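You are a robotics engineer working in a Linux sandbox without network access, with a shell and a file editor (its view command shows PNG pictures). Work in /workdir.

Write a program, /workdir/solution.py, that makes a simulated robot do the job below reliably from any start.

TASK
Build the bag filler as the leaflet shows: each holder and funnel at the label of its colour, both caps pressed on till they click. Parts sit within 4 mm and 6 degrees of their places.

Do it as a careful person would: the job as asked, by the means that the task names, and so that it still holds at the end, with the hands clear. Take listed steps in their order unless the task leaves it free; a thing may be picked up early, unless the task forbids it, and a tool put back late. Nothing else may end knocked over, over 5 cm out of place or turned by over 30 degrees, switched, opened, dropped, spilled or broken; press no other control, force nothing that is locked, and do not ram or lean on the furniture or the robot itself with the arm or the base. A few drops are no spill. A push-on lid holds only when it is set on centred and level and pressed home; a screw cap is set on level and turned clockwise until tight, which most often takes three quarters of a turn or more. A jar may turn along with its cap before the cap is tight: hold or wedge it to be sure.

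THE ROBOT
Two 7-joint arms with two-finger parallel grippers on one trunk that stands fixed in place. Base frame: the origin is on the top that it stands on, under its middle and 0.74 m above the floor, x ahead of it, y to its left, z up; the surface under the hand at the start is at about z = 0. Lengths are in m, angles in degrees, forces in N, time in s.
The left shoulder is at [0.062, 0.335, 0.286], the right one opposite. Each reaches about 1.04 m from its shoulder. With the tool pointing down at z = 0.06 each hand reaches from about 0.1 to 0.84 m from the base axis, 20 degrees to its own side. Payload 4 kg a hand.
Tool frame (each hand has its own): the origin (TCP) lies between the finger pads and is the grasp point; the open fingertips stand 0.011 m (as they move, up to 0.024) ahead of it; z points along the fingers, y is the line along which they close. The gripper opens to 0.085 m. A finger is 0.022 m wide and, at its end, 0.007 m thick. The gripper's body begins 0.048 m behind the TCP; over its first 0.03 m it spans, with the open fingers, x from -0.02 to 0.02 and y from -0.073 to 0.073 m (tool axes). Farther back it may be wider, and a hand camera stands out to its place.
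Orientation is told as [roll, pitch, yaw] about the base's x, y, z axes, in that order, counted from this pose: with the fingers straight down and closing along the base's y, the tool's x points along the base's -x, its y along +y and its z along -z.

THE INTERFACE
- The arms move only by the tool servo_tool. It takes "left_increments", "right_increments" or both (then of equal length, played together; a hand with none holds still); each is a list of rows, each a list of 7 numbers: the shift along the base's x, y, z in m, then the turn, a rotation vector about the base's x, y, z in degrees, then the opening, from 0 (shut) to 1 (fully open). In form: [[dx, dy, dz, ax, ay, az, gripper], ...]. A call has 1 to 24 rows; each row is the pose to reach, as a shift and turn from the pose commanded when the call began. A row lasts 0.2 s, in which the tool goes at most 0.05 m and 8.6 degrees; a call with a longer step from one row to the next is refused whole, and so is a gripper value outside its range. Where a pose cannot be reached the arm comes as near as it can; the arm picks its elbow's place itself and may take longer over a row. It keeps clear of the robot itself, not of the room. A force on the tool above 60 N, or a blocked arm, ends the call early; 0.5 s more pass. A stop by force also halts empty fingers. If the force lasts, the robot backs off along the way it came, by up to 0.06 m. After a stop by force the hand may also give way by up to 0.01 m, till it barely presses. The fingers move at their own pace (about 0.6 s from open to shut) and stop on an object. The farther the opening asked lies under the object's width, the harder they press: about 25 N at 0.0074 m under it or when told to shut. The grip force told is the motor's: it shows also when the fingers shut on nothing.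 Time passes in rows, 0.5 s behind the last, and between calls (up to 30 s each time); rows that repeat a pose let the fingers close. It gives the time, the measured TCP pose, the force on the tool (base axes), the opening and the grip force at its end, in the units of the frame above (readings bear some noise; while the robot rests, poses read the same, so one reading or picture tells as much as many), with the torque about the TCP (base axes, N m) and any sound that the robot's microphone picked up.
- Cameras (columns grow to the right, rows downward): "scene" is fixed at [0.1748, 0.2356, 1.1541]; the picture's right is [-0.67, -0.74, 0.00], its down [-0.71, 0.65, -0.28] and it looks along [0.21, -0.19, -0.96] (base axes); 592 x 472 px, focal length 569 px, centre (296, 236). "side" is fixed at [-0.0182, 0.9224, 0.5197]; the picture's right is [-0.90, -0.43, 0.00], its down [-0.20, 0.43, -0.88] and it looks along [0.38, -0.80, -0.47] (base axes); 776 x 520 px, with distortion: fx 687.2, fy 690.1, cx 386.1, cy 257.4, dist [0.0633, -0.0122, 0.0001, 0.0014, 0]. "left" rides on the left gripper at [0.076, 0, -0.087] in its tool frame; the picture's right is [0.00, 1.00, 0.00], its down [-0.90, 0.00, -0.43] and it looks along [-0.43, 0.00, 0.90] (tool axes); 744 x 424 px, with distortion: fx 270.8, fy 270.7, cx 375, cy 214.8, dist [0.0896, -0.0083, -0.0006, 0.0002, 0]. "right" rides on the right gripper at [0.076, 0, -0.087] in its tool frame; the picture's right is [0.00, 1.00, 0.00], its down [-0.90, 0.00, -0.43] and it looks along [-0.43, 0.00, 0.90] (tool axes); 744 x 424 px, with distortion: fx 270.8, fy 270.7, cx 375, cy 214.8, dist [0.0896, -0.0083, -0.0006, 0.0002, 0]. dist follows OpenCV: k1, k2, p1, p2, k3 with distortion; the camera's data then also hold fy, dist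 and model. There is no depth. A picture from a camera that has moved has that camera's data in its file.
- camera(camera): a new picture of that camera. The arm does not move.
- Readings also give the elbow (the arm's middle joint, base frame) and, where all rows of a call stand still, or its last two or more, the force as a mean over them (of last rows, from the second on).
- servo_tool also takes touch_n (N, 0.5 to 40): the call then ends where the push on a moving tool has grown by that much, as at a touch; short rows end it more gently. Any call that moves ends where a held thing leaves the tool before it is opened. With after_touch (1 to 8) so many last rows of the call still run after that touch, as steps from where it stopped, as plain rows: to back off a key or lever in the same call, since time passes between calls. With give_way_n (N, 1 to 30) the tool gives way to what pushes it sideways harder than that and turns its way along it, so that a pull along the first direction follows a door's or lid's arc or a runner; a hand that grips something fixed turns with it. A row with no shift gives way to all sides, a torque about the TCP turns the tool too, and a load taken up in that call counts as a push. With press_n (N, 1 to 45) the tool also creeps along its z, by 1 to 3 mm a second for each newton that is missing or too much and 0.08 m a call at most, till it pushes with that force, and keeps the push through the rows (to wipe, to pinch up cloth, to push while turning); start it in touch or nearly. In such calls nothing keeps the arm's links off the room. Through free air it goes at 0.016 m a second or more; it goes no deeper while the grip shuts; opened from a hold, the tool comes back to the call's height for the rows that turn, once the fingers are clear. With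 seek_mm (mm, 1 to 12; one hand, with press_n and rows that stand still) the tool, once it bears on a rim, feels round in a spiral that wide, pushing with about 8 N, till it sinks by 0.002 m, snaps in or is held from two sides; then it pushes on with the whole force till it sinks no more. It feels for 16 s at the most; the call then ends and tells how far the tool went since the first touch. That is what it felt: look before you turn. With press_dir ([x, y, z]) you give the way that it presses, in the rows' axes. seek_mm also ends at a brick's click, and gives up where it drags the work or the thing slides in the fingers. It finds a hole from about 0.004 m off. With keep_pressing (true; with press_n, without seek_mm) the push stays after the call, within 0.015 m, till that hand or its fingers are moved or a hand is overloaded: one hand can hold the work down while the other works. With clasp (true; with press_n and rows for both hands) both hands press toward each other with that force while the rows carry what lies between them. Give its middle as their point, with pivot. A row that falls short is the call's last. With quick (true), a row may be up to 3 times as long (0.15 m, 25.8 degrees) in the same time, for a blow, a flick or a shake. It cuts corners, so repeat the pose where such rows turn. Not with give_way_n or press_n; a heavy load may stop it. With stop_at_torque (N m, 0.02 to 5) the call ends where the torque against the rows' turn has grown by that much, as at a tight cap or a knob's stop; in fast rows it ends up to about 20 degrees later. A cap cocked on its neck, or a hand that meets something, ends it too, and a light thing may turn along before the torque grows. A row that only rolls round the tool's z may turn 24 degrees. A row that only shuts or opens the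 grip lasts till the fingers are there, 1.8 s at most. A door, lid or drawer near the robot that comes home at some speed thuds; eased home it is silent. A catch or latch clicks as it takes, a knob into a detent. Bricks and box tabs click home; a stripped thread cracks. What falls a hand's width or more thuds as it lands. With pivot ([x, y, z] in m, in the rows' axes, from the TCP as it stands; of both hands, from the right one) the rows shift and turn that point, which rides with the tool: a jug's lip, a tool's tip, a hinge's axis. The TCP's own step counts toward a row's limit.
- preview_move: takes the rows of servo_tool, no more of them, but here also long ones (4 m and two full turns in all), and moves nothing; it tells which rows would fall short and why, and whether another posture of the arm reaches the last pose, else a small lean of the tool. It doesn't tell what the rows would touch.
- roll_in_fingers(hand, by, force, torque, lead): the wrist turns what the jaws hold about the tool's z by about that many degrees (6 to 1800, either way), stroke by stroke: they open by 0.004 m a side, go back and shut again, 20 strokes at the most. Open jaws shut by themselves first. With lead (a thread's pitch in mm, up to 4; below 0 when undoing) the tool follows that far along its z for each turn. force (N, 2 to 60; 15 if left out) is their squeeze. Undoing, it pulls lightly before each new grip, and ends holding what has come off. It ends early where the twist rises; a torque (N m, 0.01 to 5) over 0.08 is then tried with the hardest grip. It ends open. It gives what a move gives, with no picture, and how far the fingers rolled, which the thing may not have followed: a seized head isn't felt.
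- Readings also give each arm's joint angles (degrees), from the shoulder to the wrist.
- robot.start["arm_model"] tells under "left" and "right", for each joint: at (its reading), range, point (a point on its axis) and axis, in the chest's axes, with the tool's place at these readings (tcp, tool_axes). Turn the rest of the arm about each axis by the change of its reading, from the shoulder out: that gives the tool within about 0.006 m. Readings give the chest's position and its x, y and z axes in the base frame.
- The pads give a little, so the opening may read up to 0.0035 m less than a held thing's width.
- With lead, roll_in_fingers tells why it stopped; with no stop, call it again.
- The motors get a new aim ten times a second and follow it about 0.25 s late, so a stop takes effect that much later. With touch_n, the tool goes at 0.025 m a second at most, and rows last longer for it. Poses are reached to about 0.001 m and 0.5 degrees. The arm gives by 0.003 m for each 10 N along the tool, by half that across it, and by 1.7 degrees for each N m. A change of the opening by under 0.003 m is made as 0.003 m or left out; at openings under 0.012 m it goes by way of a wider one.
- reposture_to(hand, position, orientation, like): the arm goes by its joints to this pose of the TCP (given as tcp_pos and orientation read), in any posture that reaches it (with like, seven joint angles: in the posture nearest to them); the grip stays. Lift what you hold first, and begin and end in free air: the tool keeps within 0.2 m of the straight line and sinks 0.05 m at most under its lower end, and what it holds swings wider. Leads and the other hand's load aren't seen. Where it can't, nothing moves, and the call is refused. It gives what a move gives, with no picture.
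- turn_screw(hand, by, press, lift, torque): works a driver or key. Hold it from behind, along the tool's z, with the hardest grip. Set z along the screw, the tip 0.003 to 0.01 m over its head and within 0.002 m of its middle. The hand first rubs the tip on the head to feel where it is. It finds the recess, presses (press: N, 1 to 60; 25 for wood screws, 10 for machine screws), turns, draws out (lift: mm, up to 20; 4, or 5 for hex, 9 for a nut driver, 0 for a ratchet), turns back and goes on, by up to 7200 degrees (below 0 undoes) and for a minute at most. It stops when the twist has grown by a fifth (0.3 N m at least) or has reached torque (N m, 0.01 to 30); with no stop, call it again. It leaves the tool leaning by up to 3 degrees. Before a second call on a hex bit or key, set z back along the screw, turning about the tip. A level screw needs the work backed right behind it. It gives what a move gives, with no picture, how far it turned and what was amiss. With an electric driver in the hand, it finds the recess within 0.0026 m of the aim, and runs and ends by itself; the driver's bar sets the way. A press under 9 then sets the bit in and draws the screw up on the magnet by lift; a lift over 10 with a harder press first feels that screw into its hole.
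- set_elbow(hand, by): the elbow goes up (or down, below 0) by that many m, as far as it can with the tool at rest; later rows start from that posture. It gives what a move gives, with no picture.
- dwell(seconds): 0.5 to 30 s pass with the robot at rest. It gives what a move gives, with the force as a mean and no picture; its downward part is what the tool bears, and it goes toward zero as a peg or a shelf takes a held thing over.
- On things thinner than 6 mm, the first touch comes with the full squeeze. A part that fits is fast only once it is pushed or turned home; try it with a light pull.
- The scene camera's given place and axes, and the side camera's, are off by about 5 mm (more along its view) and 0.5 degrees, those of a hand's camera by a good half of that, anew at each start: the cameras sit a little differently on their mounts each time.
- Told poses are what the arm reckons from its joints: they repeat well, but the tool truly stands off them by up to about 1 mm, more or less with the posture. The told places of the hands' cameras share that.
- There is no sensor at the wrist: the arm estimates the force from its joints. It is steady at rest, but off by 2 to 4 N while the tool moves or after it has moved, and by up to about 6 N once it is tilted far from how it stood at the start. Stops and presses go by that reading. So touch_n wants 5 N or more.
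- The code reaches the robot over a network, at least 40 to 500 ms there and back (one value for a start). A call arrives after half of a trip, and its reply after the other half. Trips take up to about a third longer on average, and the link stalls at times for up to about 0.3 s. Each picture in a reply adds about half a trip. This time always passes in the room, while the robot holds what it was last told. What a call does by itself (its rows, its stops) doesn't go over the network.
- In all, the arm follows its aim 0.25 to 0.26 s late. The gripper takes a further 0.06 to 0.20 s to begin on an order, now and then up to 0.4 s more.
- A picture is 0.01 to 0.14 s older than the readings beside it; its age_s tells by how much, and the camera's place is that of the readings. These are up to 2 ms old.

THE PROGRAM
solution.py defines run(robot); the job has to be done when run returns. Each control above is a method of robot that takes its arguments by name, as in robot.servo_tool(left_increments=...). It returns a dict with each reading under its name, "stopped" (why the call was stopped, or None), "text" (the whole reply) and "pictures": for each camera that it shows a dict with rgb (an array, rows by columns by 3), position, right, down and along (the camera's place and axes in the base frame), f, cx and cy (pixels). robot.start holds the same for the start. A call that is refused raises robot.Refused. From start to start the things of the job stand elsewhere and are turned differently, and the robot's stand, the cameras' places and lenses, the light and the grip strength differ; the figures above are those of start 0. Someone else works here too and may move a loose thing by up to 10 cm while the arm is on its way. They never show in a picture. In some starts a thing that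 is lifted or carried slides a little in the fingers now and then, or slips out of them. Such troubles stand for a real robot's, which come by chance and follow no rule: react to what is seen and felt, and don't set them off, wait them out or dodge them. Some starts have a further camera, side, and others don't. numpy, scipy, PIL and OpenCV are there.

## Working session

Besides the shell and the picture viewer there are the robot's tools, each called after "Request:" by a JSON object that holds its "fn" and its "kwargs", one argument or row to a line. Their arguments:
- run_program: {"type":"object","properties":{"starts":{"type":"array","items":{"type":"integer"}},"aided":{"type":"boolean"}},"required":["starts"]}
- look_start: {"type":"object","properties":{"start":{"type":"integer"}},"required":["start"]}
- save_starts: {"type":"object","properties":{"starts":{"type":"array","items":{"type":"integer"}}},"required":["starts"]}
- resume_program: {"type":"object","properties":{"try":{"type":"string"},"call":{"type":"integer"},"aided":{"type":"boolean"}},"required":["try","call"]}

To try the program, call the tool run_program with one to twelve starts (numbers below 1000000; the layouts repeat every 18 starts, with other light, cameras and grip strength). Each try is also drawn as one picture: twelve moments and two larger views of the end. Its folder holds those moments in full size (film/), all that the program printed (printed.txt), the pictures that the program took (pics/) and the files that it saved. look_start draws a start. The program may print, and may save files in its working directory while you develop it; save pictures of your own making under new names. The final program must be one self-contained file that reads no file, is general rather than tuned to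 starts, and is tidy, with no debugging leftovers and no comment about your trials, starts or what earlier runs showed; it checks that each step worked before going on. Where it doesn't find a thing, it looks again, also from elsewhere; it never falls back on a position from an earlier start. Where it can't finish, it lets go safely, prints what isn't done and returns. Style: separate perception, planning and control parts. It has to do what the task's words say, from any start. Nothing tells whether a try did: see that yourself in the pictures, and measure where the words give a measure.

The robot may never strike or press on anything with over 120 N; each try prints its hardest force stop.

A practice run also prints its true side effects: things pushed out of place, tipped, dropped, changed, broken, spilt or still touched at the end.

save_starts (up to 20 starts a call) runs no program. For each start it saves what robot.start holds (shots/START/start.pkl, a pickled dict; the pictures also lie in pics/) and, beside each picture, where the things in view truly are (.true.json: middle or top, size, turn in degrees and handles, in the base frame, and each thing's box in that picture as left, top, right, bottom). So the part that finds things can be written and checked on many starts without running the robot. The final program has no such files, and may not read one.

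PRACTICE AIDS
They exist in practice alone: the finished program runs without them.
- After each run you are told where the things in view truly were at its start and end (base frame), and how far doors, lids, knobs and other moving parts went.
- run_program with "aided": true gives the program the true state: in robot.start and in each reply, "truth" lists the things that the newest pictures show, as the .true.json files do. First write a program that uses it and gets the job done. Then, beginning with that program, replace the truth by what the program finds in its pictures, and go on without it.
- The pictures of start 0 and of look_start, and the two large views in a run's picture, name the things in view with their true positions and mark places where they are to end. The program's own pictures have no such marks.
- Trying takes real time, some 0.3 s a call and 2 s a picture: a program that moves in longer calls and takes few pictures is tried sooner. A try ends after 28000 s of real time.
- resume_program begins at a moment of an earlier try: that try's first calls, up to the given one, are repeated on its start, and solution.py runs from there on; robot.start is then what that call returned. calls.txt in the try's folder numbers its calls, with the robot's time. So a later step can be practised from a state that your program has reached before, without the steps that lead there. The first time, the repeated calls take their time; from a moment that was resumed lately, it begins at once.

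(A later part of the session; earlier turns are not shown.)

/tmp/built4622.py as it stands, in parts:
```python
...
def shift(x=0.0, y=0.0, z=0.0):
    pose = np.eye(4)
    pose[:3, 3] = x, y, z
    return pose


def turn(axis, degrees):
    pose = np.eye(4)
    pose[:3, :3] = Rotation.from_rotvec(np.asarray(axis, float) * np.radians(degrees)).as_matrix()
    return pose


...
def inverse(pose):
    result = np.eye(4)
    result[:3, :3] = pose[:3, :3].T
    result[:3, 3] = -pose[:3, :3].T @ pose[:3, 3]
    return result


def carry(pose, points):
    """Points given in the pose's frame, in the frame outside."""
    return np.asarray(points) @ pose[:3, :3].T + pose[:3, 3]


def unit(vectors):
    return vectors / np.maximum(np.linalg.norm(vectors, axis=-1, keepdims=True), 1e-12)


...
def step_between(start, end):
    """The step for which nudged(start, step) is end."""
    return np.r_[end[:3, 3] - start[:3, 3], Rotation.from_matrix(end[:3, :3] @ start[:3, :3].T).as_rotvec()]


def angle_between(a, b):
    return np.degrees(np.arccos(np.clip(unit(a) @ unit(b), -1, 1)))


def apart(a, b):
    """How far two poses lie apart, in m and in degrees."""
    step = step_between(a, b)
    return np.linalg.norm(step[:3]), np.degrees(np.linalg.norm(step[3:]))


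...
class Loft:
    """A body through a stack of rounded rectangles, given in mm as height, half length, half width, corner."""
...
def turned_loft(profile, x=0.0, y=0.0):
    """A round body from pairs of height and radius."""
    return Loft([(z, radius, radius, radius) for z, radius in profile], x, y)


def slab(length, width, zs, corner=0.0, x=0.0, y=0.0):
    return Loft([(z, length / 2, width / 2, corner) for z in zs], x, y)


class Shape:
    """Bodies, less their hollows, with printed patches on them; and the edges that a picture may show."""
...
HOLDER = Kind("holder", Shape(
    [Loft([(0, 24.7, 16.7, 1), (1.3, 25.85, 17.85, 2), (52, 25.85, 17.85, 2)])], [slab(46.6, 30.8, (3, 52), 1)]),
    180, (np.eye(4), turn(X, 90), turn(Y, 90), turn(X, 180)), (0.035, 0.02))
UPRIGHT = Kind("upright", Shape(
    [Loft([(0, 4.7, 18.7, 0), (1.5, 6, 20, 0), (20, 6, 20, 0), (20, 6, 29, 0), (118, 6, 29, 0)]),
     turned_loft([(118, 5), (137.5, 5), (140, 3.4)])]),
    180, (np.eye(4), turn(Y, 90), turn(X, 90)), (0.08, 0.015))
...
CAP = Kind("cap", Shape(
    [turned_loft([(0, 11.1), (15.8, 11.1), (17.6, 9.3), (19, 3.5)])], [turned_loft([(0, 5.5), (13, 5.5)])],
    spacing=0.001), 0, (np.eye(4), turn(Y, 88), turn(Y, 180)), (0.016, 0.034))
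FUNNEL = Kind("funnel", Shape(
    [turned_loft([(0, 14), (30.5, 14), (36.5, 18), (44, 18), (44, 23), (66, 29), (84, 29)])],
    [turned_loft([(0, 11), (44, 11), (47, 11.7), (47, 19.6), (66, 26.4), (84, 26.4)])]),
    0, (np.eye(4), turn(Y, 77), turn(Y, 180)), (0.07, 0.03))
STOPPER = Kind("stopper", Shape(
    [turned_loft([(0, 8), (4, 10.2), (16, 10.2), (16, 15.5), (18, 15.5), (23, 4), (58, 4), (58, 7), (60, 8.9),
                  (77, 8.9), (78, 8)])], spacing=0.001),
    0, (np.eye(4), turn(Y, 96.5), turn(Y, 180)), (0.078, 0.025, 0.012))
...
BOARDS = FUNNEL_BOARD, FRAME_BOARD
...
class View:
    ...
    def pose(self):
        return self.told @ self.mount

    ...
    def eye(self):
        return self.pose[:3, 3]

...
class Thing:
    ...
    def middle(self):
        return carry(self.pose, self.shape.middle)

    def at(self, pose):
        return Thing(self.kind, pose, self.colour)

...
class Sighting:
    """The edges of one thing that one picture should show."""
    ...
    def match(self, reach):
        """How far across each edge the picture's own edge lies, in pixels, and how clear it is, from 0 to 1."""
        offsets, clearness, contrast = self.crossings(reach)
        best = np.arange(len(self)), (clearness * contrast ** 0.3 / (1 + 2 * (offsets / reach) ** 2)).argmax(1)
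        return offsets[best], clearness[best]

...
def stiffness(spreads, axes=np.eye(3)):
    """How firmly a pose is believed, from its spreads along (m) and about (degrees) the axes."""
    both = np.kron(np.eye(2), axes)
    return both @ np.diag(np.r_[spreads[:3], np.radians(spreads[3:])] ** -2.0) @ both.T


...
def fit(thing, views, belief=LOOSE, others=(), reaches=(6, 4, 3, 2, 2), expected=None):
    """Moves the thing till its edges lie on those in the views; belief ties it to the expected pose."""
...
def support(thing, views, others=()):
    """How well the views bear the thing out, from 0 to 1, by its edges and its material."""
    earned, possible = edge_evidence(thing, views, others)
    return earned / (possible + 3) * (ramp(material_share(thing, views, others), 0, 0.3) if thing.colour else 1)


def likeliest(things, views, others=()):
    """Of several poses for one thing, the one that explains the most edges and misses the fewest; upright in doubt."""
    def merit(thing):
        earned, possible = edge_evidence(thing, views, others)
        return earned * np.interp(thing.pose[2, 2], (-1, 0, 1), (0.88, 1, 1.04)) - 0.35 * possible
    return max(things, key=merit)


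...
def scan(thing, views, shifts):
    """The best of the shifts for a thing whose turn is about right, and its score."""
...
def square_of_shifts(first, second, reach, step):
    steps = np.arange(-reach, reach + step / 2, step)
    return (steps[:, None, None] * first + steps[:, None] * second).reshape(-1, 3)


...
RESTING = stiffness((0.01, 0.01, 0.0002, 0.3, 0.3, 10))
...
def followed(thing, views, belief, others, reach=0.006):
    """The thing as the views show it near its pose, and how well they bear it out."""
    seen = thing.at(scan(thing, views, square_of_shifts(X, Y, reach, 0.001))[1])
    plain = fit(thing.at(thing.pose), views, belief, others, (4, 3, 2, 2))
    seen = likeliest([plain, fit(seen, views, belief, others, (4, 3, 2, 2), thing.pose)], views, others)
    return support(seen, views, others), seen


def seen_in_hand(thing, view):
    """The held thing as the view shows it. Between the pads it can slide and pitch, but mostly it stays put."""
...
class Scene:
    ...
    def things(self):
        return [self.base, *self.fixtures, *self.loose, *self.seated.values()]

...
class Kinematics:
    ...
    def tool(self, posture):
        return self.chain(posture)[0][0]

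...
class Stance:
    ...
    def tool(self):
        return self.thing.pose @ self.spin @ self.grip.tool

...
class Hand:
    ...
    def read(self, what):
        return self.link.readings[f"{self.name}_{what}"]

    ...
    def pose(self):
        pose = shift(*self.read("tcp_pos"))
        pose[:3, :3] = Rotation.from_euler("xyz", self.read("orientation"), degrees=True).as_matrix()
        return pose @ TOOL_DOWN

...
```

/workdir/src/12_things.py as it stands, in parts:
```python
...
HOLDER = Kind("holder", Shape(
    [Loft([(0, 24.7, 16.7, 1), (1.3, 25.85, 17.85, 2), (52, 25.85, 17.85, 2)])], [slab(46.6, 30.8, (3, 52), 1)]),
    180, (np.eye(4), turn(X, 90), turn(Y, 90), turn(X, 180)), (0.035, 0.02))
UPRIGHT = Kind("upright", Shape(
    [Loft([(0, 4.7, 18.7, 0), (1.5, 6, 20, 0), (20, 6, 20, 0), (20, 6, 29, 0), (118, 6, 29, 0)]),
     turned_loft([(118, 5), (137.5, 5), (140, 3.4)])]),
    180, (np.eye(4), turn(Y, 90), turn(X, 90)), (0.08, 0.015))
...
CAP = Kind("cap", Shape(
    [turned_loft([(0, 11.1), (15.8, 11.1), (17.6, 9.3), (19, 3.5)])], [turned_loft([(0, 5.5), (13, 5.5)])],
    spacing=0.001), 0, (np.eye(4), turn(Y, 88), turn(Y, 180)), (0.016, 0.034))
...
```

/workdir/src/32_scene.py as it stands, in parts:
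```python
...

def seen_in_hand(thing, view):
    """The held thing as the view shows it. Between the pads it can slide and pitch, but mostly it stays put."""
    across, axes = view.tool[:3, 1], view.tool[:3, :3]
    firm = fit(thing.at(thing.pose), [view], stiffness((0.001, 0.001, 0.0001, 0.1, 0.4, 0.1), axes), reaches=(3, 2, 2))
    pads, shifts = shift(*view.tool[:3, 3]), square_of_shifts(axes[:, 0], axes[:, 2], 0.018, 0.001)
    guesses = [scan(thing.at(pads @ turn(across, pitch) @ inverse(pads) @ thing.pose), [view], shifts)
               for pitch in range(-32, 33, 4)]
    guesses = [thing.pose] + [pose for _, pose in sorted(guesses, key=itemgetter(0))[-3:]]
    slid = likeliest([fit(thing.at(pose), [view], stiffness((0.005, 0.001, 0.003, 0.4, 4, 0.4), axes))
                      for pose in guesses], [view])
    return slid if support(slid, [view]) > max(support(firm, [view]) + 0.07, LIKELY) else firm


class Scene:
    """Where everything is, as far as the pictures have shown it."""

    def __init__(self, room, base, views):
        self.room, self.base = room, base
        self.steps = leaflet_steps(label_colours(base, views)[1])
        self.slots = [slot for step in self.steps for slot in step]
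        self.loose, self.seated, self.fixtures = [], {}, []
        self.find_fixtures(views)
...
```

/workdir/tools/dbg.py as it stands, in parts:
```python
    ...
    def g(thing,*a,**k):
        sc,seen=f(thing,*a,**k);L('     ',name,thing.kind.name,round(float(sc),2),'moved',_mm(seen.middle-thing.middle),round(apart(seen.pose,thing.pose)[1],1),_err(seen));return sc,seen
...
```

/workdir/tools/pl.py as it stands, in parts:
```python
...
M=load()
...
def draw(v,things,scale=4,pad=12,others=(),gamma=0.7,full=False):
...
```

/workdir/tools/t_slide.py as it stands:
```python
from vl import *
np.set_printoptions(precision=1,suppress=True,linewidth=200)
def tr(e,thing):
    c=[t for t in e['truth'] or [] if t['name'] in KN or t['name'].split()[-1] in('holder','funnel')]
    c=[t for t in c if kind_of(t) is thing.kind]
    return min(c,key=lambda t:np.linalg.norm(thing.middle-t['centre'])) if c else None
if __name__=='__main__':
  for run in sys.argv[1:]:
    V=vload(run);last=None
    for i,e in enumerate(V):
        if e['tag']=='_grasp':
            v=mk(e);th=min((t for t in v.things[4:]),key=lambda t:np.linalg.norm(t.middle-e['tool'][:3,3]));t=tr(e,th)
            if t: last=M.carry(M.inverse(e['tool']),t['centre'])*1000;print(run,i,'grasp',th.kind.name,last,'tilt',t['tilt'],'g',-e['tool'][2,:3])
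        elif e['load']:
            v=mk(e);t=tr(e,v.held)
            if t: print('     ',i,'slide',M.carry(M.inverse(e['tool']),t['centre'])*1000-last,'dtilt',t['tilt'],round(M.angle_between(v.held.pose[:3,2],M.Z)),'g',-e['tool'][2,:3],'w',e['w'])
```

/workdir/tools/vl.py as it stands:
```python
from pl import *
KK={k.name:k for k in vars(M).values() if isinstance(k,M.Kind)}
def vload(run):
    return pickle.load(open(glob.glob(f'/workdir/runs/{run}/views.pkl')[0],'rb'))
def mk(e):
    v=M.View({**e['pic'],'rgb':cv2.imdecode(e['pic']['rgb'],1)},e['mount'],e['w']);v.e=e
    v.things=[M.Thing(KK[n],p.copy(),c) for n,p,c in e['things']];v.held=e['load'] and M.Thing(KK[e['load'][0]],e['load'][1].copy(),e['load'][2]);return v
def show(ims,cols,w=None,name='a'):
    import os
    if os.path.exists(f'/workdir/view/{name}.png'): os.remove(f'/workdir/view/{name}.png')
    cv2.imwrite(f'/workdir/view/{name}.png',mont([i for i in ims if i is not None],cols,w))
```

```bash
cd /workdir; export OMP_NUM_THREADS=1; cat > tools/t_hand.py <<'E'
from vl import *
from t_slide import tr
from M import *
def seen2(thing, view, downs):
    axes=view.tool[:3,:3];across=axes[:,1]
    seen=[]
    for down in downs:
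        down=unit(down-across*(down@across))
        belief=stiffness((0.0003,0.0006,0.003,0.3,0.3,0.3),np.column_stack([np.cross(across,down),across,down]))
        seen+=[fit(thing.at(shift(*s*down)@thing.pose),[view],belief,reaches=(3,2,2)) for s in np.arange(0,0.019,0.002)]
    return seen
for run in sys.argv[1:]:
    V=vload(run);ref=None
    for i,e in enumerate(V):
        if e['tag']=='_grasp': ref=None;g1=-e['tool'][2,:3]
        elif e['load']:
            v=mk(e)
            if ref is None: ref=inverse(e['tool'])@v.held.pose
            th=v.held.at(e['tool']@ref);t=tr(e,th)
            if not t: continue
            R=e['tool'][:3,:3];downs=[-Z]+([R@g1] if angle_between(R@g1,-Z)>10 else [])
            S=seen2(th,v,downs);b=likeliest(S,[v]);old=seen_in_hand(th,v)
            f=lambda x:(x*1000)@R
            print(run,i,th.kind.name,'true',f(t['centre']-th.middle),'est',f(b.middle-th.middle),'err',f(b.middle-t['centre']),'sup %.2f/%.2f old %.2f'%(support(b,[v]),support(S[0],[v]),support(old,[v])),np.round([support(s,[v])*100 for s in S[:10]]).astype(int))
E
cat tools/lib.py; cd tools; sed -i 's/^from M import \*/globals().update({k:v for k,v in vars(M).items() if not k.startswith("__")})/' t_hand.py; python3 t_hand.py 014_start1 014_start5
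```

```text
import glob,sys,pickle,numpy as np
def load(*extra):
    src=''.join(open(f).read() for f in sorted(glob.glob('/workdir/src/*.py'))+list(extra))
    import os;fn=f'/tmp/built{os.getpid()}.py';open(fn,'w').write(src)
    import importlib.util
    sp=importlib.util.spec_from_file_location('built',fn);m=importlib.util.module_from_spec(sp);sys.modules['built']=m;sp.loader.exec_module(m);return m
014_start1 26 holder true [-0.7  0.5 -0.1] est [-0.2  0.3  0.3] err [ 0.5 -0.3  0.4] sup 0.48/0.48 old 0.54 [48 38 31 29 30 24 26 26 27 28]
014_start1 27 holder true [-0.8  1.  -0.4] est [-0.2  0.3  0.3] err [ 0.6 -0.8  0.8] sup 0.49/0.49 old 0.49 [49 45 35 33 37 34 37 30 26 27]
014_start1 31 holder true [ 0.3  0.1 -0.5] est [0.  0.3 0.8] err [-0.2  0.2  1.3] sup 0.64/0.64 old 0.66 [64 59 43 32 36 37 37 34 33 32]
014_start1 32 holder true [-0.2 -0.  -0.5] est [-0.   0.2  0.6] err [0.2 0.3 1.1] sup 0.66/0.66 old 0.67 [66 49 42 37 38 46 47 45 30 32]
014_start1 36 holder true [-0.6  0.  -0.1] est [-0.1  0.1  0.2] err [0.4 0.  0.3] sup 0.53/0.53 old 0.52 [53 44 31 34 30 32 32 31 32 29]
014_start1 37 holder true [-0.3  0.1  0.3] est [-0.1  0.2  0.2] err [ 0.2  0.1 -0.1] sup 0.58/0.58 old 0.58 [58 51 34 31 36 41 40 32 31 31]
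014_start1 41 upright true [-0.   0.3 -0. ] est [-0.  -0.5  4. ] err [ 0.  -0.8  4. ] sup 0.64/0.65 old 0.70 [65 60 64 56 52 47 45 45 44 45]
014_start1 42 upright true [ 0.1 -0.   5.5] est [-0.  -0.3  4.1] err [-0.1 -0.3 -1.3] sup 0.64/0.52 old 0.63 [52 50 64 63 63 58 54 57 51 53]
014_start1 43 upright true [ 0.4 -0.1  3.6] est [ 0.  -0.4  6.1] err [-0.3 -0.3  2.5] sup 0.67/0.53 old 0.63 [53 64 63 67 64 63 57 54 54 54]
014_start1 47 upright true [-0.2 -0.4  0.1] est [-0.  -0.4 -0.8] err [ 0.1  0.1 -0.9] sup 0.62/0.62 old 0.77 [62 55 54 51 48 44 33 34 43 40]
014_start1 48 upright true [ 0.1 -0.3  0.2] est [-0.1 -0.3 -0.8] err [-0.2 -0.1 -1. ] sup 0.66/0.66 old 0.79 [66 61 59 55 56 54 51 52 50 50]
014_start1 57 deck true [-1.1  0.6  0.1] est [-0.1  0.4 -0.3] err [ 1.  -0.1 -0.4] sup 0.54/0.54 old 0.72 [54 44 32 28 15 14 13 13 14 14]
014_start1 58 deck true [-0.2  0.8  4.1] est [-0.2  0.5  4.1] err [-0.  -0.3  0. ] sup 0.83/0.35 old 0.86 [35 62 83 47 38 33 22 18 17 18]
014_start1 59 deck true [-1.   0.6  4.6] est [-0.3  0.4  4.2] err [ 0.7 -0.1 -0.4] sup 0.85/0.32 old 0.87 [32 63 85 52 38 35 21 21 18 17]
014_start1 70 cap true [-0.1  0.1  0.2] est [ 0.1  0.2 -0.4] err [ 0.2  0.  -0.6] sup 0.61/0.61 old 0.89 [61 49 32 25 24 25 26 29 28 28]
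014_start1 71 cap true [-0.5 -0.4 -0.4] est [ 0.1 -0.1 -0.4] err [0.6 0.3 0. ] sup 0.59/0.59 old 0.83 [59 43 45 34 33 35 35 34 28 28]
014_start1 75 cap true [-0.3  0.8  3.7] est [1.8 0.  1.9] err [ 2.1 -0.8 -1.8] sup 0.57/0.22 old 0.72 [22 24 23 25 25 26 25 23 26 24]
014_start1 76 cap true [-0.8 -0.2  3.5] est [0.6 0.5 2.3] err [ 1.4  0.7 -1.1] sup 0.68/0.27 old 0.72 [27 68 56 39 25 22 24 24 27 20]
014_start1 82 cap true [ 2.5  0.1 -0.8] est [0.2 0.1 5.9] err [-2.3 -0.1  6.7] sup 0.33/0.30 old 0.51 [30 31 25 33 28 25 16 14 13  9]
014_start1 90 cap true [-0.8  0.1  0.7] est [ 1.1 -0.1  1.9] err [ 1.9 -0.2  1.2] sup 0.55/0.39 old 0.76 [39 40 39 29 24 24 24 22 23 25]
014_start1 91 cap true [-1.1  0.4  0.9] est [ 0.5 -0.   1.1] err [ 1.6 -0.5  0.2] sup 0.60/0.58 old 0.88 [58 60 23 21 22 19 17 13 10  9]
014_start1 95 cap true [-0.3  0.6  0.3] est [ 1.  -0.   1.6] err [ 1.3 -0.6  1.3] sup 0.75/0.35 old 0.75 [35 35 36 28 28 29 25 21 23 19]
014_start1 99 cap true [-0.1  0.   0.1] est [-0.1  0.1 -0.1] err [-0.   0.1 -0.3] sup 0.68/0.68 old 0.81 [68 37 33 37 39 33 27 26 21 20]
014_start1 103 cap true [-0.4  0.3 -0.1] est [ 0.2  0.3 -0.5] err [ 0.6 -0.  -0.4] sup 0.76/0.76 old 0.92 [76 51 34 30 28 26 29 32 26 31]
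014_start5 28 holder true [0.5 0.4 3.6] est [ 0.1 -0.2  5.5] err [-0.4 -0.6  1.8] sup 0.51/0.31 old 0.56 [31 31 47 51 39 37 28 30 30 26]
014_start5 29 holder true [ 0.9 -0.   3.3] est [0.  0.4 5.4] err [-0.9  0.4  2.1] sup 0.63/0.37 old 0.56 [37 35 59 63 38 40 31 30 28 25]
014_start5 30 holder true [0.6 0.3 3.3] est [ 0.2 -0.2  4.5] err [-0.5 -0.5  1.2] sup 0.49/0.36 old 0.58 [36 39 49 38 37 34 30 40 40 30]
014_start5 41 holder true [-0.7 -0.2 -0.5] est [-1.   0.5  1. ] err [-0.3  0.7  1.5] sup 0.81/0.65 old 0.82 [65 81 76 43 48 48 40 42 38 39]
014_start5 45 holder true [-0.8  0.2 -0.7] est [-2.4  0.5  2. ] err [-1.7  0.3  2.6] sup 0.83/0.38 old 0.86 [38 40 31 23 26 34 34 22 25 22]
014_start5 46 holder true [-0.7 -0.2 -0.6] est [-2.3  0.2  2.1] err [-1.5  0.4  2.7] sup 0.84/0.63 old 0.84 [63 27 28 28 24 24 23 26 27 24]
014_start5 57 holder true [1.6 0.6 0.4] est [0.9 0.3 1.8] err [-0.8 -0.3  1.4] sup 0.47/0.43 old 0.53 [43 30 31 26 23 21 20 21 24 22]
014_start5 68 holder true [ 1.1  0.1 -1.1] est [-1.4  0.2  1.2] err [-2.5  0.1  2.3] sup 0.42/0.40 old 0.39 [40 42 39 37 38 37 36 36 36 34]
014_start5 69 holder true [ 1.2  0.4 -1.9] est [-1.4  0.3  1.1] err [-2.6 -0.   3. ] sup 0.42/0.38 old 0.52 [38 42 38 39 38 38 39 41 39 40]
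014_start5 70 holder true [ 0.6  0.2 -1.5] est [-1.2  0.2  1.6] err [-1.8  0.   3.1] sup 0.43/0.38 old 0.43 [38 43 39 36 37 32 32 28 26 27]
014_start5 76 holder true [-0.2 -0.2 -2.1] est [-0.1  0.  -0.2] err [0.1 0.2 2. ] sup 0.49/0.49 old 0.47 [49 46 35 35 35 33 31 35 38 35]
014_start5 77 holder true [ 0.4 -0.2 -1.6] est [-0.1  0.1 -0.2] err [-0.5  0.3  1.5] sup 0.56/0.56 old 0.55 [56 46 40 41 39 43 40 35 35 32]
014_start5 81 upright true [ 1.2 -0.7  6.7] est [-0.1 -0.1  9.8] err [-1.3  0.6  3.1] sup 0.68/0.50 old 0.65 [50 51 50 64 68 68 62 56 52 47]
014_start5 82 upright true [1.2 0.3 5.9] est [0.1 0.1 7.2] err [-1.1 -0.2  1.2] sup 0.65/0.43 old 0.61 [43 43 51 59 65 63 59 56 49 46]
014_start5 83 upright true [1.1 0.1 5.9] est [0.2 0.2 7.5] err [-0.9  0.1  1.7] sup 0.59/0.42 old 0.53 [42 46 48 53 59 54 53 49 43 39]
014_start5 87 upright true [ 0.9 -0.1 -0.8] est [-0.1  0.1  1.2] err [-1.   0.2  2. ] sup 0.65/0.63 old 0.75 [63 65 57 53 51 48 47 44 48 45]
014_start5 88 upright true [ 0.7 -0.3  0.5] est [-0.1  0.3  0.6] err [-0.8  0.6  0.1] sup 0.65/0.65 old 0.76 [65 65 62 59 51 53 46 46 48 44]
014_start5 92 deck true [0.1 0.  6.5] est [0.4 0.7 6.5] err [ 0.3  0.7 -0. ] sup 0.82/0.24 old 0.85 [24 29 32 82 74 28 20 17 15 14]
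014_start5 93 deck true [0.  0.2 6.8] est [-0.   0.5  7.7] err [-0.   0.3  1. ] sup 0.53/0.26 old 0.83 [26 31 32 47 53 30 28 22 19 14]
014_start5 94 deck true [0.  0.2 6.8] est [0.  0.4 6.6] err [ 0.   0.2 -0.1] sup 0.53/0.27 old 0.83 [27 31 32 53 53 30 28 22 18 14]
014_start5 95 deck true [-0.1 -0.4  7.2] est [0.2 0.7 6.7] err [ 0.3  1.2 -0.4] sup 0.79/0.19 old 0.83 [19 30 31 79 70 31 29 25 13 14]
014_start5 99 cap true [ 0.5 -0.4  0.4] est [ 0.2  0.3 -0.4] err [-0.3  0.7 -0.8] sup 0.81/0.81 old 0.91 [81 72 18 17 18 20 21 18 22 22]
014_start5 100 cap true [ 0.2 -0.3  0.2] est [ 0.1  0.3 -0.4] err [-0.1  0.5 -0.7] sup 0.61/0.61 old 0.83 [61 54 28 21 24 17 15 25 21 22]
014_start5 104 cap true [-0.4 -0.1  0.6] est [ 0.2  0.5 -0.7] err [ 0.6  0.6 -1.3] sup 0.86/0.86 old 0.90 [86 51 25 25 21 18 18 20 23 22]
```

```bash
cd /workdir; export OMP_NUM_THREADS=1; cat > tools/t_b.py <<'E'
from vl import *
V=vload('014_start1');W=vload('014_start5')
ims=[]
for e in (V[26],V[47],V[70],V[41],V[36],W[87]):
    v=mk(e);ims.append(draw(v,[v.held],620,pad=14,gamma=0.55))
show(ims,3)
print(M.step_between(np.eye(4),V[47]['mount'])*1000,M.step_between(np.eye(4),W[87]['mount'])*1000)
E
cd tools; python3 t_b.py
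```

```text
[-2.66882714 -1.57761823  2.21284588  0.23003701 -2.3335641   4.59065689] [-1.16640443 -1.14549002 -0.31763778  3.35850607 -0.73498345 -4.00984764]
```

View /workdir/view/a.png

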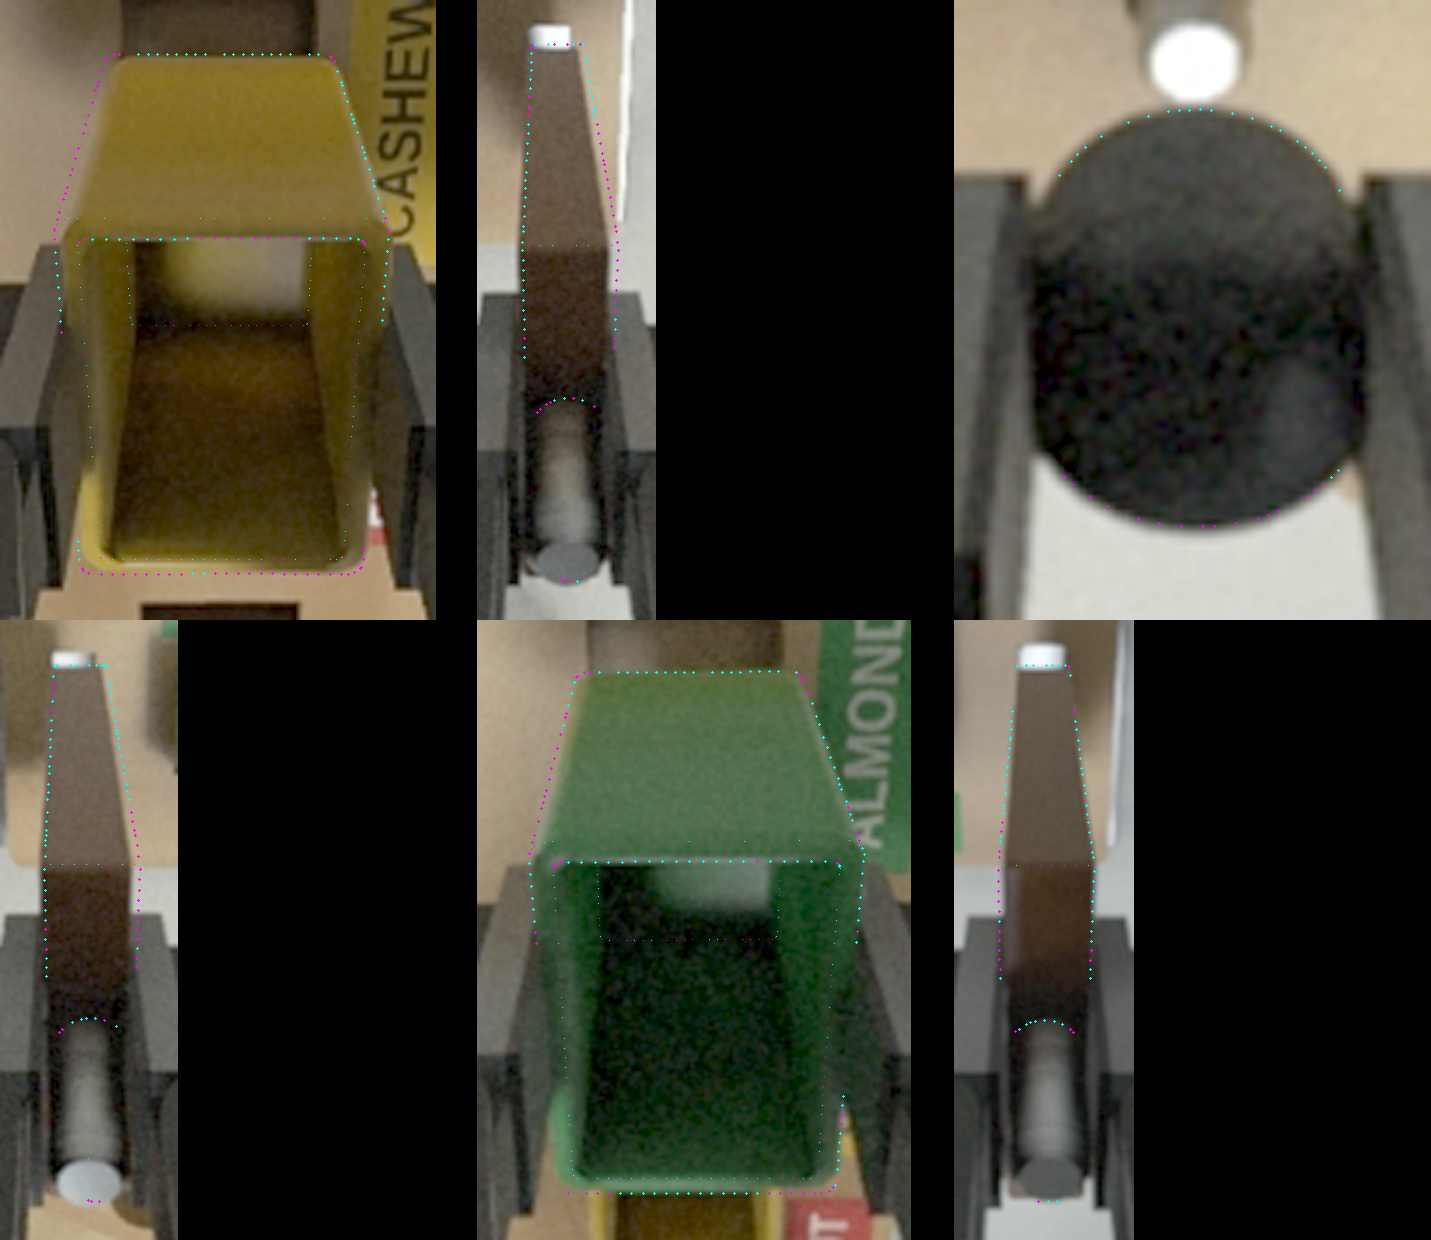

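```bash
cd /workdir; export OMP_NUM_THREADS=1; cat > tools/t_shape.py <<'E'
from vl import *
from t_slide import tr
globals().update({k:v for k,v in vars(M).items() if not k.startswith("__")})
def holder(a,b,r,h,e,t,ri,c): return Shape([Loft([(0,a-c,b-c,max(r-c,.3)),(c,a,b,r),(h-e,a,b,r),(h,a-e,b-e,max(r-e,.3))])],[slab(2*(a-t),2*(b-t),(3,h),ri)])
def upright(t,w,h,r,pr,ph,pt): return Shape([Loft([(0,t-1.3,18.7,r),(1.5,t,20,r),(20,t,20,r),(20,t,w,r),(h,t,w,r)]),turned_loft([(h,pr),(ph-2.5,pr),(ph,pt)])])
def cap(r,h1,r2,h2,r3,h3,ri,r0): return Shape([turned_loft([(0,r0),(1,r),(h1,r),(h2,r2),(h3,r3)])],[turned_loft([(0,ri),(13,ri)])],spacing=0.001)
def funnel(r0,z1,z2,r2,z3,r3,z4,r4,h,ri): return Shape([turned_loft([(0,r0),(z1,r0),(z2,r2),(z3,r2),(z3,r3),(z4,r4),(h,r4)])],[turned_loft([(0,11),(44,11),(47,11.7),(47,19.6),(66,ri),(h,ri)])])
def stopper(r0,r1,z1,r2,t,z3,r3,z4,r5,h): return Shape([turned_loft([(0,r0),(4,r1),(z1,r1),(z1,r2),(z1+t,r2),(z3,r3),(z4,r3),(z4,r5-1.9),(z4+2,r5),(h-1,r5),(h,r5-.9)])],spacing=0.001)
P={'holder':(HOLDER,holder,[25.85,17.85,3,52,.3,2.5,1,1.3]),'upright':(UPRIGHT,upright,[6,29,118,0,5,140,3.4]),'cap':(CAP,cap,[11.3,15.8,9.3,17.6,3.5,19,5.5,11.2]),
'funnel':(FUNNEL,funnel,[14,30.5,36.5,18,44,23,66,29,84,26.4]),'stopper':(STOPPER,stopper,[8,10.2,16,15.5,2,23,4,58,8.9,78])}
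kind,make,p=P[sys.argv[1]];p=np.array(p,float);D=[]
for run in sys.argv[2:]:
    for e in vload(run):
        if e['tag'] in('take','_grasp','put','confirm'):
            v=mk(e);ahead=carry(e['tool'],[0,0,0.02 if e['tag']=='_grasp' else 0.09])
            th=min(v.things[4:],key=lambda t:np.linalg.norm(t.middle-ahead));t=tr(e,th)
            if th.kind is kind and t and abs(t['tilt']-angle_between(th.pose[:3,2],Z))<3 and np.linalg.norm(th.middle-t['centre'])<0.004:
                o=[x for x in v.things if x is not th and np.linalg.norm(x.middle-th.middle)<.2 and x.kind not in BOARDS]
                th.pose=shift(z=t['centre'][2]-th.middle[2])@th.pose if abs(t['centre'][2]-th.middle[2])>.001 else th.pose
                D.append((v,followed(th,[v],RESTING,o)[1],o))
D=D[::max(1,len(D)//24)]
print(len(D),'views')
def score(shape):
    kind.shape=shape;out=[]
    for v,th,o in D:
        s=fit(th.at(th.pose),[v],RESTING,(),(3,2));g=Sighting(v,s,o)
        m,c=g.match(2);w=np.where(g.rim,1,.4)
        out.append((w*c*np.exp(-.5*(m/.5)**2)).sum()/w.sum())
    return np.mean(out)
print('old',score(kind.shape));best=score(make(*p));print('start',best)
for step in(.6,.3,.3,.15):
    for i in range(len(p)):
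        for sg in(1,-1):
            moved=False
            while True:
                q=p.copy();q[i]+=sg*step
                if q[i]<0: break
                s=score(make(*q))
                if s<=best+0.0007: break
                p,best,moved=q,s,True
            if moved: break
    print(step,np.round(p,2).tolist(),round(best,3),flush=True)
E
cd tools; (python3 t_shape.py holder 014_start1 014_start5 > /tmp/h.txt 2>&1 &) ; python3 t_shape.py cap 014_start1 014_start5; python3 t_shape.py upright 014_start1 014_start5; sleep 20; cat /tmp/h.txt
```

```text
23 views
old 0.7285590081373087
start 0.8252756526899887
0.6 [11.3, 15.8, 9.9, 17.6, 5.9, 19.0, 5.5, 11.2] 0.842
0.3 [11.3, 16.1, 9.9, 17.6, 6.2, 19.0, 5.2, 11.2] 0.86
0.3 [11.3, 16.1, 9.9, 17.6, 6.2, 19.0, 5.2, 11.2] 0.86
0.15 [11.3, 16.1, 9.9, 17.45, 6.2, 19.0, 5.2, 11.2] 0.86
12 views
old 0.6789191006571244
start 0.6789191006571244
0.6 [6.0, 28.4, 118.0, 0.0, 5.0, 140.0, 3.4] 0.704
0.3 [6.0, 28.4, 117.7, 0.0, 5.0, 140.0, 3.4] 0.707
0.3 [6.0, 28.4, 117.7, 0.0, 5.0, 140.0, 3.4] 0.707
0.15 [5.85, 28.55, 117.85, 0.0, 4.85, 140.0, 3.55] 0.754
24 views
old 0.5798017614393702
start 0.6397407910219283
0.6 [25.85, 17.85, 3.6, 52.0, 0.9, 2.5, 2.8, 1.9] 0.678
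0.3 [25.85, 17.85, 3.3, 52.0, 0.6, 2.5, 2.8, 1.9] 0.683
0.3 [25.85, 17.85, 3.3, 52.0, 0.6, 2.5, 2.8, 1.9] 0.683
0.15 [25.7, 17.85, 3.3, 52.15, 0.6, 2.5, 2.8, 2.05] 0.69
```

```bash
cd /workdir; python3 - <<'E'
import re
def sub(f,a,b):
    s=open(f).read();assert s.count(a)==1,(f,a,s.count(a));open(f,'w').write(s.replace(a,b))
f='src/12_things.py'
sub(f,"""[Loft([(0, 24.7, 16.7, 1), (1.3, 25.85, 17.85, 2), (52, 25.85, 17.85, 2)])], [slab(46.6, 30.8, (3, 52), 1)]),""",
"""[Loft([(0, 23.7, 15.8, 1.3), (2, 25.7, 17.85, 3.3), (51.4, 25.7, 17.85, 3.3), (52, 25.1, 17.25, 2.7)])],
    [slab(46.4, 30.7, (3, 52), 2.8)]),""")
sub(f,"""[Loft([(0, 4.7, 18.7, 0), (1.5, 6, 20, 0), (20, 6, 20, 0), (20, 6, 29, 0), (118, 6, 29, 0)]),
     turned_loft([(118, 5), (137.5, 5), (140, 3.4)])]),""",
"""[Loft([(0, 4.6, 18.6, 0), (1.5, 5.85, 19.8, 0), (20, 5.85, 19.8, 0), (20, 5.85, 28.6, 0), (117.8, 5.85, 28.6, 0)]),
     turned_loft([(117.8, 4.85), (137.5, 4.85), (140, 3.5)])]),""")
sub(f,"[(0, 11.1), (15.8, 11.1), (17.6, 9.3), (19, 3.5)])], [turned_loft([(0, 5.5), (13, 5.5)])]","[(0, 11.3), (16.1, 11.3), (17.5, 9.9), (19, 6.2)])], [turned_loft([(0, 5.2), (13, 5.2)])]")
f='src/32_scene.py'
s=open(f).read()
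a=s.index("def seen_in_hand");b=s.index("class Scene")
s=s[:a]+'''def seen_in_hand(thing, view, downs):
    """The held thing as the view shows it: as it was gripped, else slid along one of the downs, else turned too."""
    axes, pads = view.tool[:3, :3], shift(*view.tool[:3, 3])
    across = axes[:, 1]

    def slid(direction, distance):
        along = unit(direction - across * (direction @ across))
        belief = stiffness((0.00007, 0.001, 0.002, 0.2, 0.2, 0.2), np.column_stack([np.cross(across, along), across, along]))
        return fit(thing.at(shift(*distance * along) @ thing.pose), [view], belief, reaches=(3, 2, 2))

    shifts = square_of_shifts(axes[:, 0], axes[:, 2], 0.018, 0.001)
    turned = sorted((scan(thing.at(pads @ turn(across, pitch) @ inverse(pads) @ thing.pose), [view], shifts)
                     for pitch in range(-40, 41, 4)), key=itemgetter(0))[-3:]
    rivals = {0.0: [slid(np.cross(across, thing.middle - view.eye), 0)],
              0.05: [slid(down, distance) for down in downs for distance in np.arange(0.003, 0.02, 0.002)],
              0.22: [fit(thing.at(pose), [view], stiffness((0.005, 0.001, 0.003, 0.4, 4, 0.4), axes)) for _, pose in turned]}
    best = {doubt: likeliest(guesses, [view]) for doubt, guesses in rivals.items()}
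    return best[max(best, key=lambda doubt: support(best[doubt], [view]) - doubt)]


'''+s[b:]
open(f,'w').write(s)
E
cat > tools/t_hand.py <<'E'
from vl import *
from t_slide import tr
globals().update({k:v for k,v in vars(M).items() if not k.startswith("__")})
for run in sys.argv[1:]:
    V=vload(run);ref=None
    for i,e in enumerate(V):
        if e['tag']=='_grasp': ref=None;g1=-e['tool'][2,:3]
        elif e['load']:
            v=mk(e)
            if ref is None: ref=inverse(e['tool'])@v.held.pose
            th=v.held.at(e['tool']@ref);t=tr(e,th)
            if not t: continue
            R=e['tool'][:3,:3];downs=[-Z]+([R@g1] if angle_between(R@g1,-Z)>10 else [])
            b=seen_in_hand(th,v,downs)
            f=lambda x:(x*1000)@R
            print(run[4:],i,th.kind.name,'true',f(t['centre']-th.middle),'est',f(b.middle-th.middle),'err',f(b.middle-t['centre']),'sup %.2f rot %.1f'%(support(b,[v]),apart(b.pose,th.pose)[1]))
E
export OMP_NUM_THREADS=1; cd tools; python3 t_hand.py 014_start1 014_start5
```

```text
start1 26 holder true [-0.7  0.5 -0.1] est [-0.   0.3 -0. ] err [ 0.7 -0.2  0.1] sup 0.62 rot 0.0
start1 27 holder true [-0.8  1.  -0.4] est [0.  0.3 0. ] err [ 0.8 -0.7  0.4] sup 0.64 rot 0.0
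start1 31 holder true [ 0.3  0.1 -0.5] est [0.3 0.1 0.2] err [0.  0.  0.7] sup 0.62 rot 0.1
start1 32 holder true [-0.2 -0.  -0.5] est [0.1 0.1 0.1] err [0.4 0.1 0.6] sup 0.59 rot 0.1
start1 36 holder true [-0.6  0.  -0.1] est [-0.   0.2 -0. ] err [0.5 0.1 0.1] sup 0.57 rot 0.0
start1 37 holder true [-0.3  0.1  0.3] est [-0.   0.2 -0. ] err [ 0.3  0.1 -0.4] sup 0.54 rot 0.0
start1 41 upright true [-0.   0.3 -0. ] est [-0.2 -0.4 -0.1] err [-0.1 -0.7 -0.1] sup 0.74 rot 0.1
start1 42 upright true [ 0.1 -0.   5.5] est [-0.  -0.5  3.8] err [-0.1 -0.5 -1.7] sup 0.69 rot 0.1
start1 43 upright true [ 0.4 -0.1  3.6] est [ 0.  -0.3  2.4] err [-0.3 -0.3 -1.2] sup 0.70 rot 0.1
start1 47 upright true [-0.2 -0.4  0.1] est [-0.4 -0.5 -0.2] err [-0.2 -0.  -0.3] sup 0.80 rot 0.0
start1 48 upright true [ 0.1 -0.3  0.2] est [-0.4 -0.5 -0.2] err [-0.4 -0.3 -0.4] sup 0.79 rot 0.1
start1 57 deck true [-1.1  0.6  0.1] est [-0.3  0.5 -0.2] err [ 0.9 -0.1 -0.3] sup 0.56 rot 0.1
start1 58 deck true [-0.2  0.8  4.1] est [-0.1  0.4  3.6] err [ 0.1 -0.3 -0.5] sup 0.70 rot 0.3
start1 59 deck true [-1.   0.6  4.6] est [-0.4  0.5  4.2] err [ 0.7 -0.1 -0.3] sup 0.87 rot 0.7
start1 70 cap true [-0.1  0.1  0.2] est [ 0. -0.  0.] err [ 0.1 -0.1 -0.2] sup 0.89 rot 0.0
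start1 71 cap true [-0.5 -0.4 -0.4] est [ 0.1 -0.3  0. ] err [0.6 0.1 0.5] sup 0.81 rot 0.0
start1 75 cap true [-0.3  0.8  3.7] est [ 2.  -0.   2.1] err [ 2.3 -0.8 -1.6] sup 0.64 rot 0.0
start1 76 cap true [-0.8 -0.2  3.5] est [0.6 0.4 2.2] err [ 1.3  0.6 -1.3] sup 0.69 rot 0.0
start1 82 cap true [ 2.5  0.1 -0.8] est [-21.2   0.5  19.7] err [-23.8   0.4  20.5] sup 0.47 rot 17.4
start1 90 cap true [-0.8  0.1  0.7] est [-0.5 -0.2  3.6] err [ 0.3 -0.3  2.9] sup 0.84 rot 5.0
start1 91 cap true [-1.1  0.4  0.9] est [-1.2  0.2  2.1] err [-0.1 -0.2  1.2] sup 0.90 rot 3.8
start1 95 cap true [-0.3  0.6  0.3] est [ 1.  -0.1  1.7] err [ 1.3 -0.7  1.5] sup 0.82 rot 0.0
start1 99 cap true [-0.1  0.   0.1] est [-0.1  0.1 -0.1] err [-0.   0.1 -0.2] sup 0.81 rot 0.0
start1 103 cap true [-0.4  0.3 -0.1] est [-0.   0.4  0. ] err [0.4 0.1 0.1] sup 0.90 rot 0.0
start5 28 holder true [0.5 0.4 3.6] est [-0.  -0.  10.8] err [-0.5 -0.4  7.2] sup 0.48 rot 0.0
start5 29 holder true [ 0.9 -0.   3.3] est [1.2 0.6 3.6] err [0.3 0.6 0.3] sup 0.70 rot 0.3
start5 30 holder true [0.6 0.3 3.3] est [0.1 0.  4.8] err [-0.6 -0.3  1.4] sup 0.48 rot 0.0
start5 41 holder true [-0.7 -0.2 -0.5] est [-0.1  0.7 -0. ] err [0.6 0.8 0.4] sup 0.81 rot 0.1
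start5 45 holder true [-0.8  0.2 -0.7] est [-0.3  0.4 -0.2] err [0.5 0.2 0.5] sup 0.66 rot 0.0
start5 46 holder true [-0.7 -0.2 -0.6] est [-1.7  0.   1.7] err [-1.   0.2  2.3] sup 0.75 rot 0.1
start5 57 holder true [1.6 0.6 0.4] est [0.3 0.3 0.2] err [-1.3 -0.3 -0.2] sup 0.55 rot 0.1
start5 68 holder true [ 1.1  0.1 -1.1] est [0.2 0.2 0.1] err [-0.9  0.2  1.2] sup 0.49 rot 0.0
start5 69 holder true [ 1.2  0.4 -1.9] est [-0.2  0.3 -0.1] err [-1.5 -0.1  1.7] sup 0.40 rot 0.0
start5 70 holder true [ 0.6  0.2 -1.5] est [ 0.2 -0.   0.1] err [-0.4 -0.2  1.6] sup 0.45 rot 0.0
start5 76 holder true [-0.2 -0.2 -2.1] est [0.1 0.2 0.1] err [0.3 0.4 2.2] sup 0.46 rot 0.0
start5 77 holder true [ 0.4 -0.2 -1.6] est [0.2 0.1 0.1] err [-0.2  0.3  1.8] sup 0.48 rot 0.1
start5 81 upright true [ 1.2 -0.7  6.7] est [ 0.  -0.1  6.1] err [-1.2  0.6 -0.6] sup 0.77 rot 0.0
start5 82 upright true [1.2 0.3 5.9] est [0.2 0.2 6.1] err [-1.  -0.1  0.1] sup 0.75 rot 0.1
start5 83 upright true [1.1 0.1 5.9] est [0.3 0.4 6.3] err [-0.9  0.3  0.5] sup 0.73 rot 0.0
start5 87 upright true [ 0.9 -0.1 -0.8] est [-0.1  0.3 -0. ] err [-1.   0.4  0.7] sup 0.79 rot 0.1
start5 88 upright true [ 0.7 -0.3  0.5] est [0.3 0.4 0.2] err [-0.4  0.7 -0.4] sup 0.78 rot 0.0
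start5 92 deck true [0.1 0.  6.5] est [0.5 0.7 6.5] err [0.4 0.7 0. ] sup 0.85 rot 0.2
start5 93 deck true [0.  0.2 6.8] est [0.4 1.2 6.9] err [0.3 1.  0.1] sup 0.83 rot 0.2
start5 94 deck true [0.  0.2 6.8] est [0.4 1.2 6.8] err [0.4 1.1 0.1] sup 0.83 rot 0.2
start5 95 deck true [-0.1 -0.4  7.2] est [0.  0.7 7. ] err [ 0.1  1.2 -0.2] sup 0.71 rot 0.1
start5 99 cap true [ 0.5 -0.4  0.4] est [0.1 0.4 0. ] err [-0.4  0.8 -0.3] sup 0.87 rot 0.0
start5 100 cap true [ 0.2 -0.3  0.2] est [0.1 0.4 0.1] err [-0.1  0.7 -0.2] sup 0.78 rot 0.0
start5 104 cap true [-0.4 -0.1  0.6] est [-0.1  0.6 -0.1] err [ 0.3  0.7 -0.7] sup 0.87 rot 0.0
```

```bash
cd /workdir; export OMP_NUM_THREADS=1; cat > tools/t_b.py <<'E'
from vl import *
globals().update({k:v for k,v in vars(M).items() if not k.startswith("__")})
W=vload('014_start5')
ims=[]
e=W[27];v=mk(e);th=min(v.things[4:],key=lambda t:np.linalg.norm(t.middle-e['tool'][:3,3]));s=followed(th,[v],RESTING,[])[1];ims.append(draw(v,[s],620,pad=14,gamma=0.55));print(s.middle-th.middle)
e=W[28];v=mk(e);ref=inverse(e['tool'])@v.held.pose
for i in (28,30):
  e=W[i];v=mk(e)
  th=v.held.at(shift(z=-0.0036)@e['tool']@ref)
  ims.append(draw(v,[th],620,pad=14,gamma=0.55))
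show(ims,3)
E
cd tools; python3 t_b.py
```

```text
[ 2.10024451e-05 -2.11100885e-06  2.15139044e-05]
```

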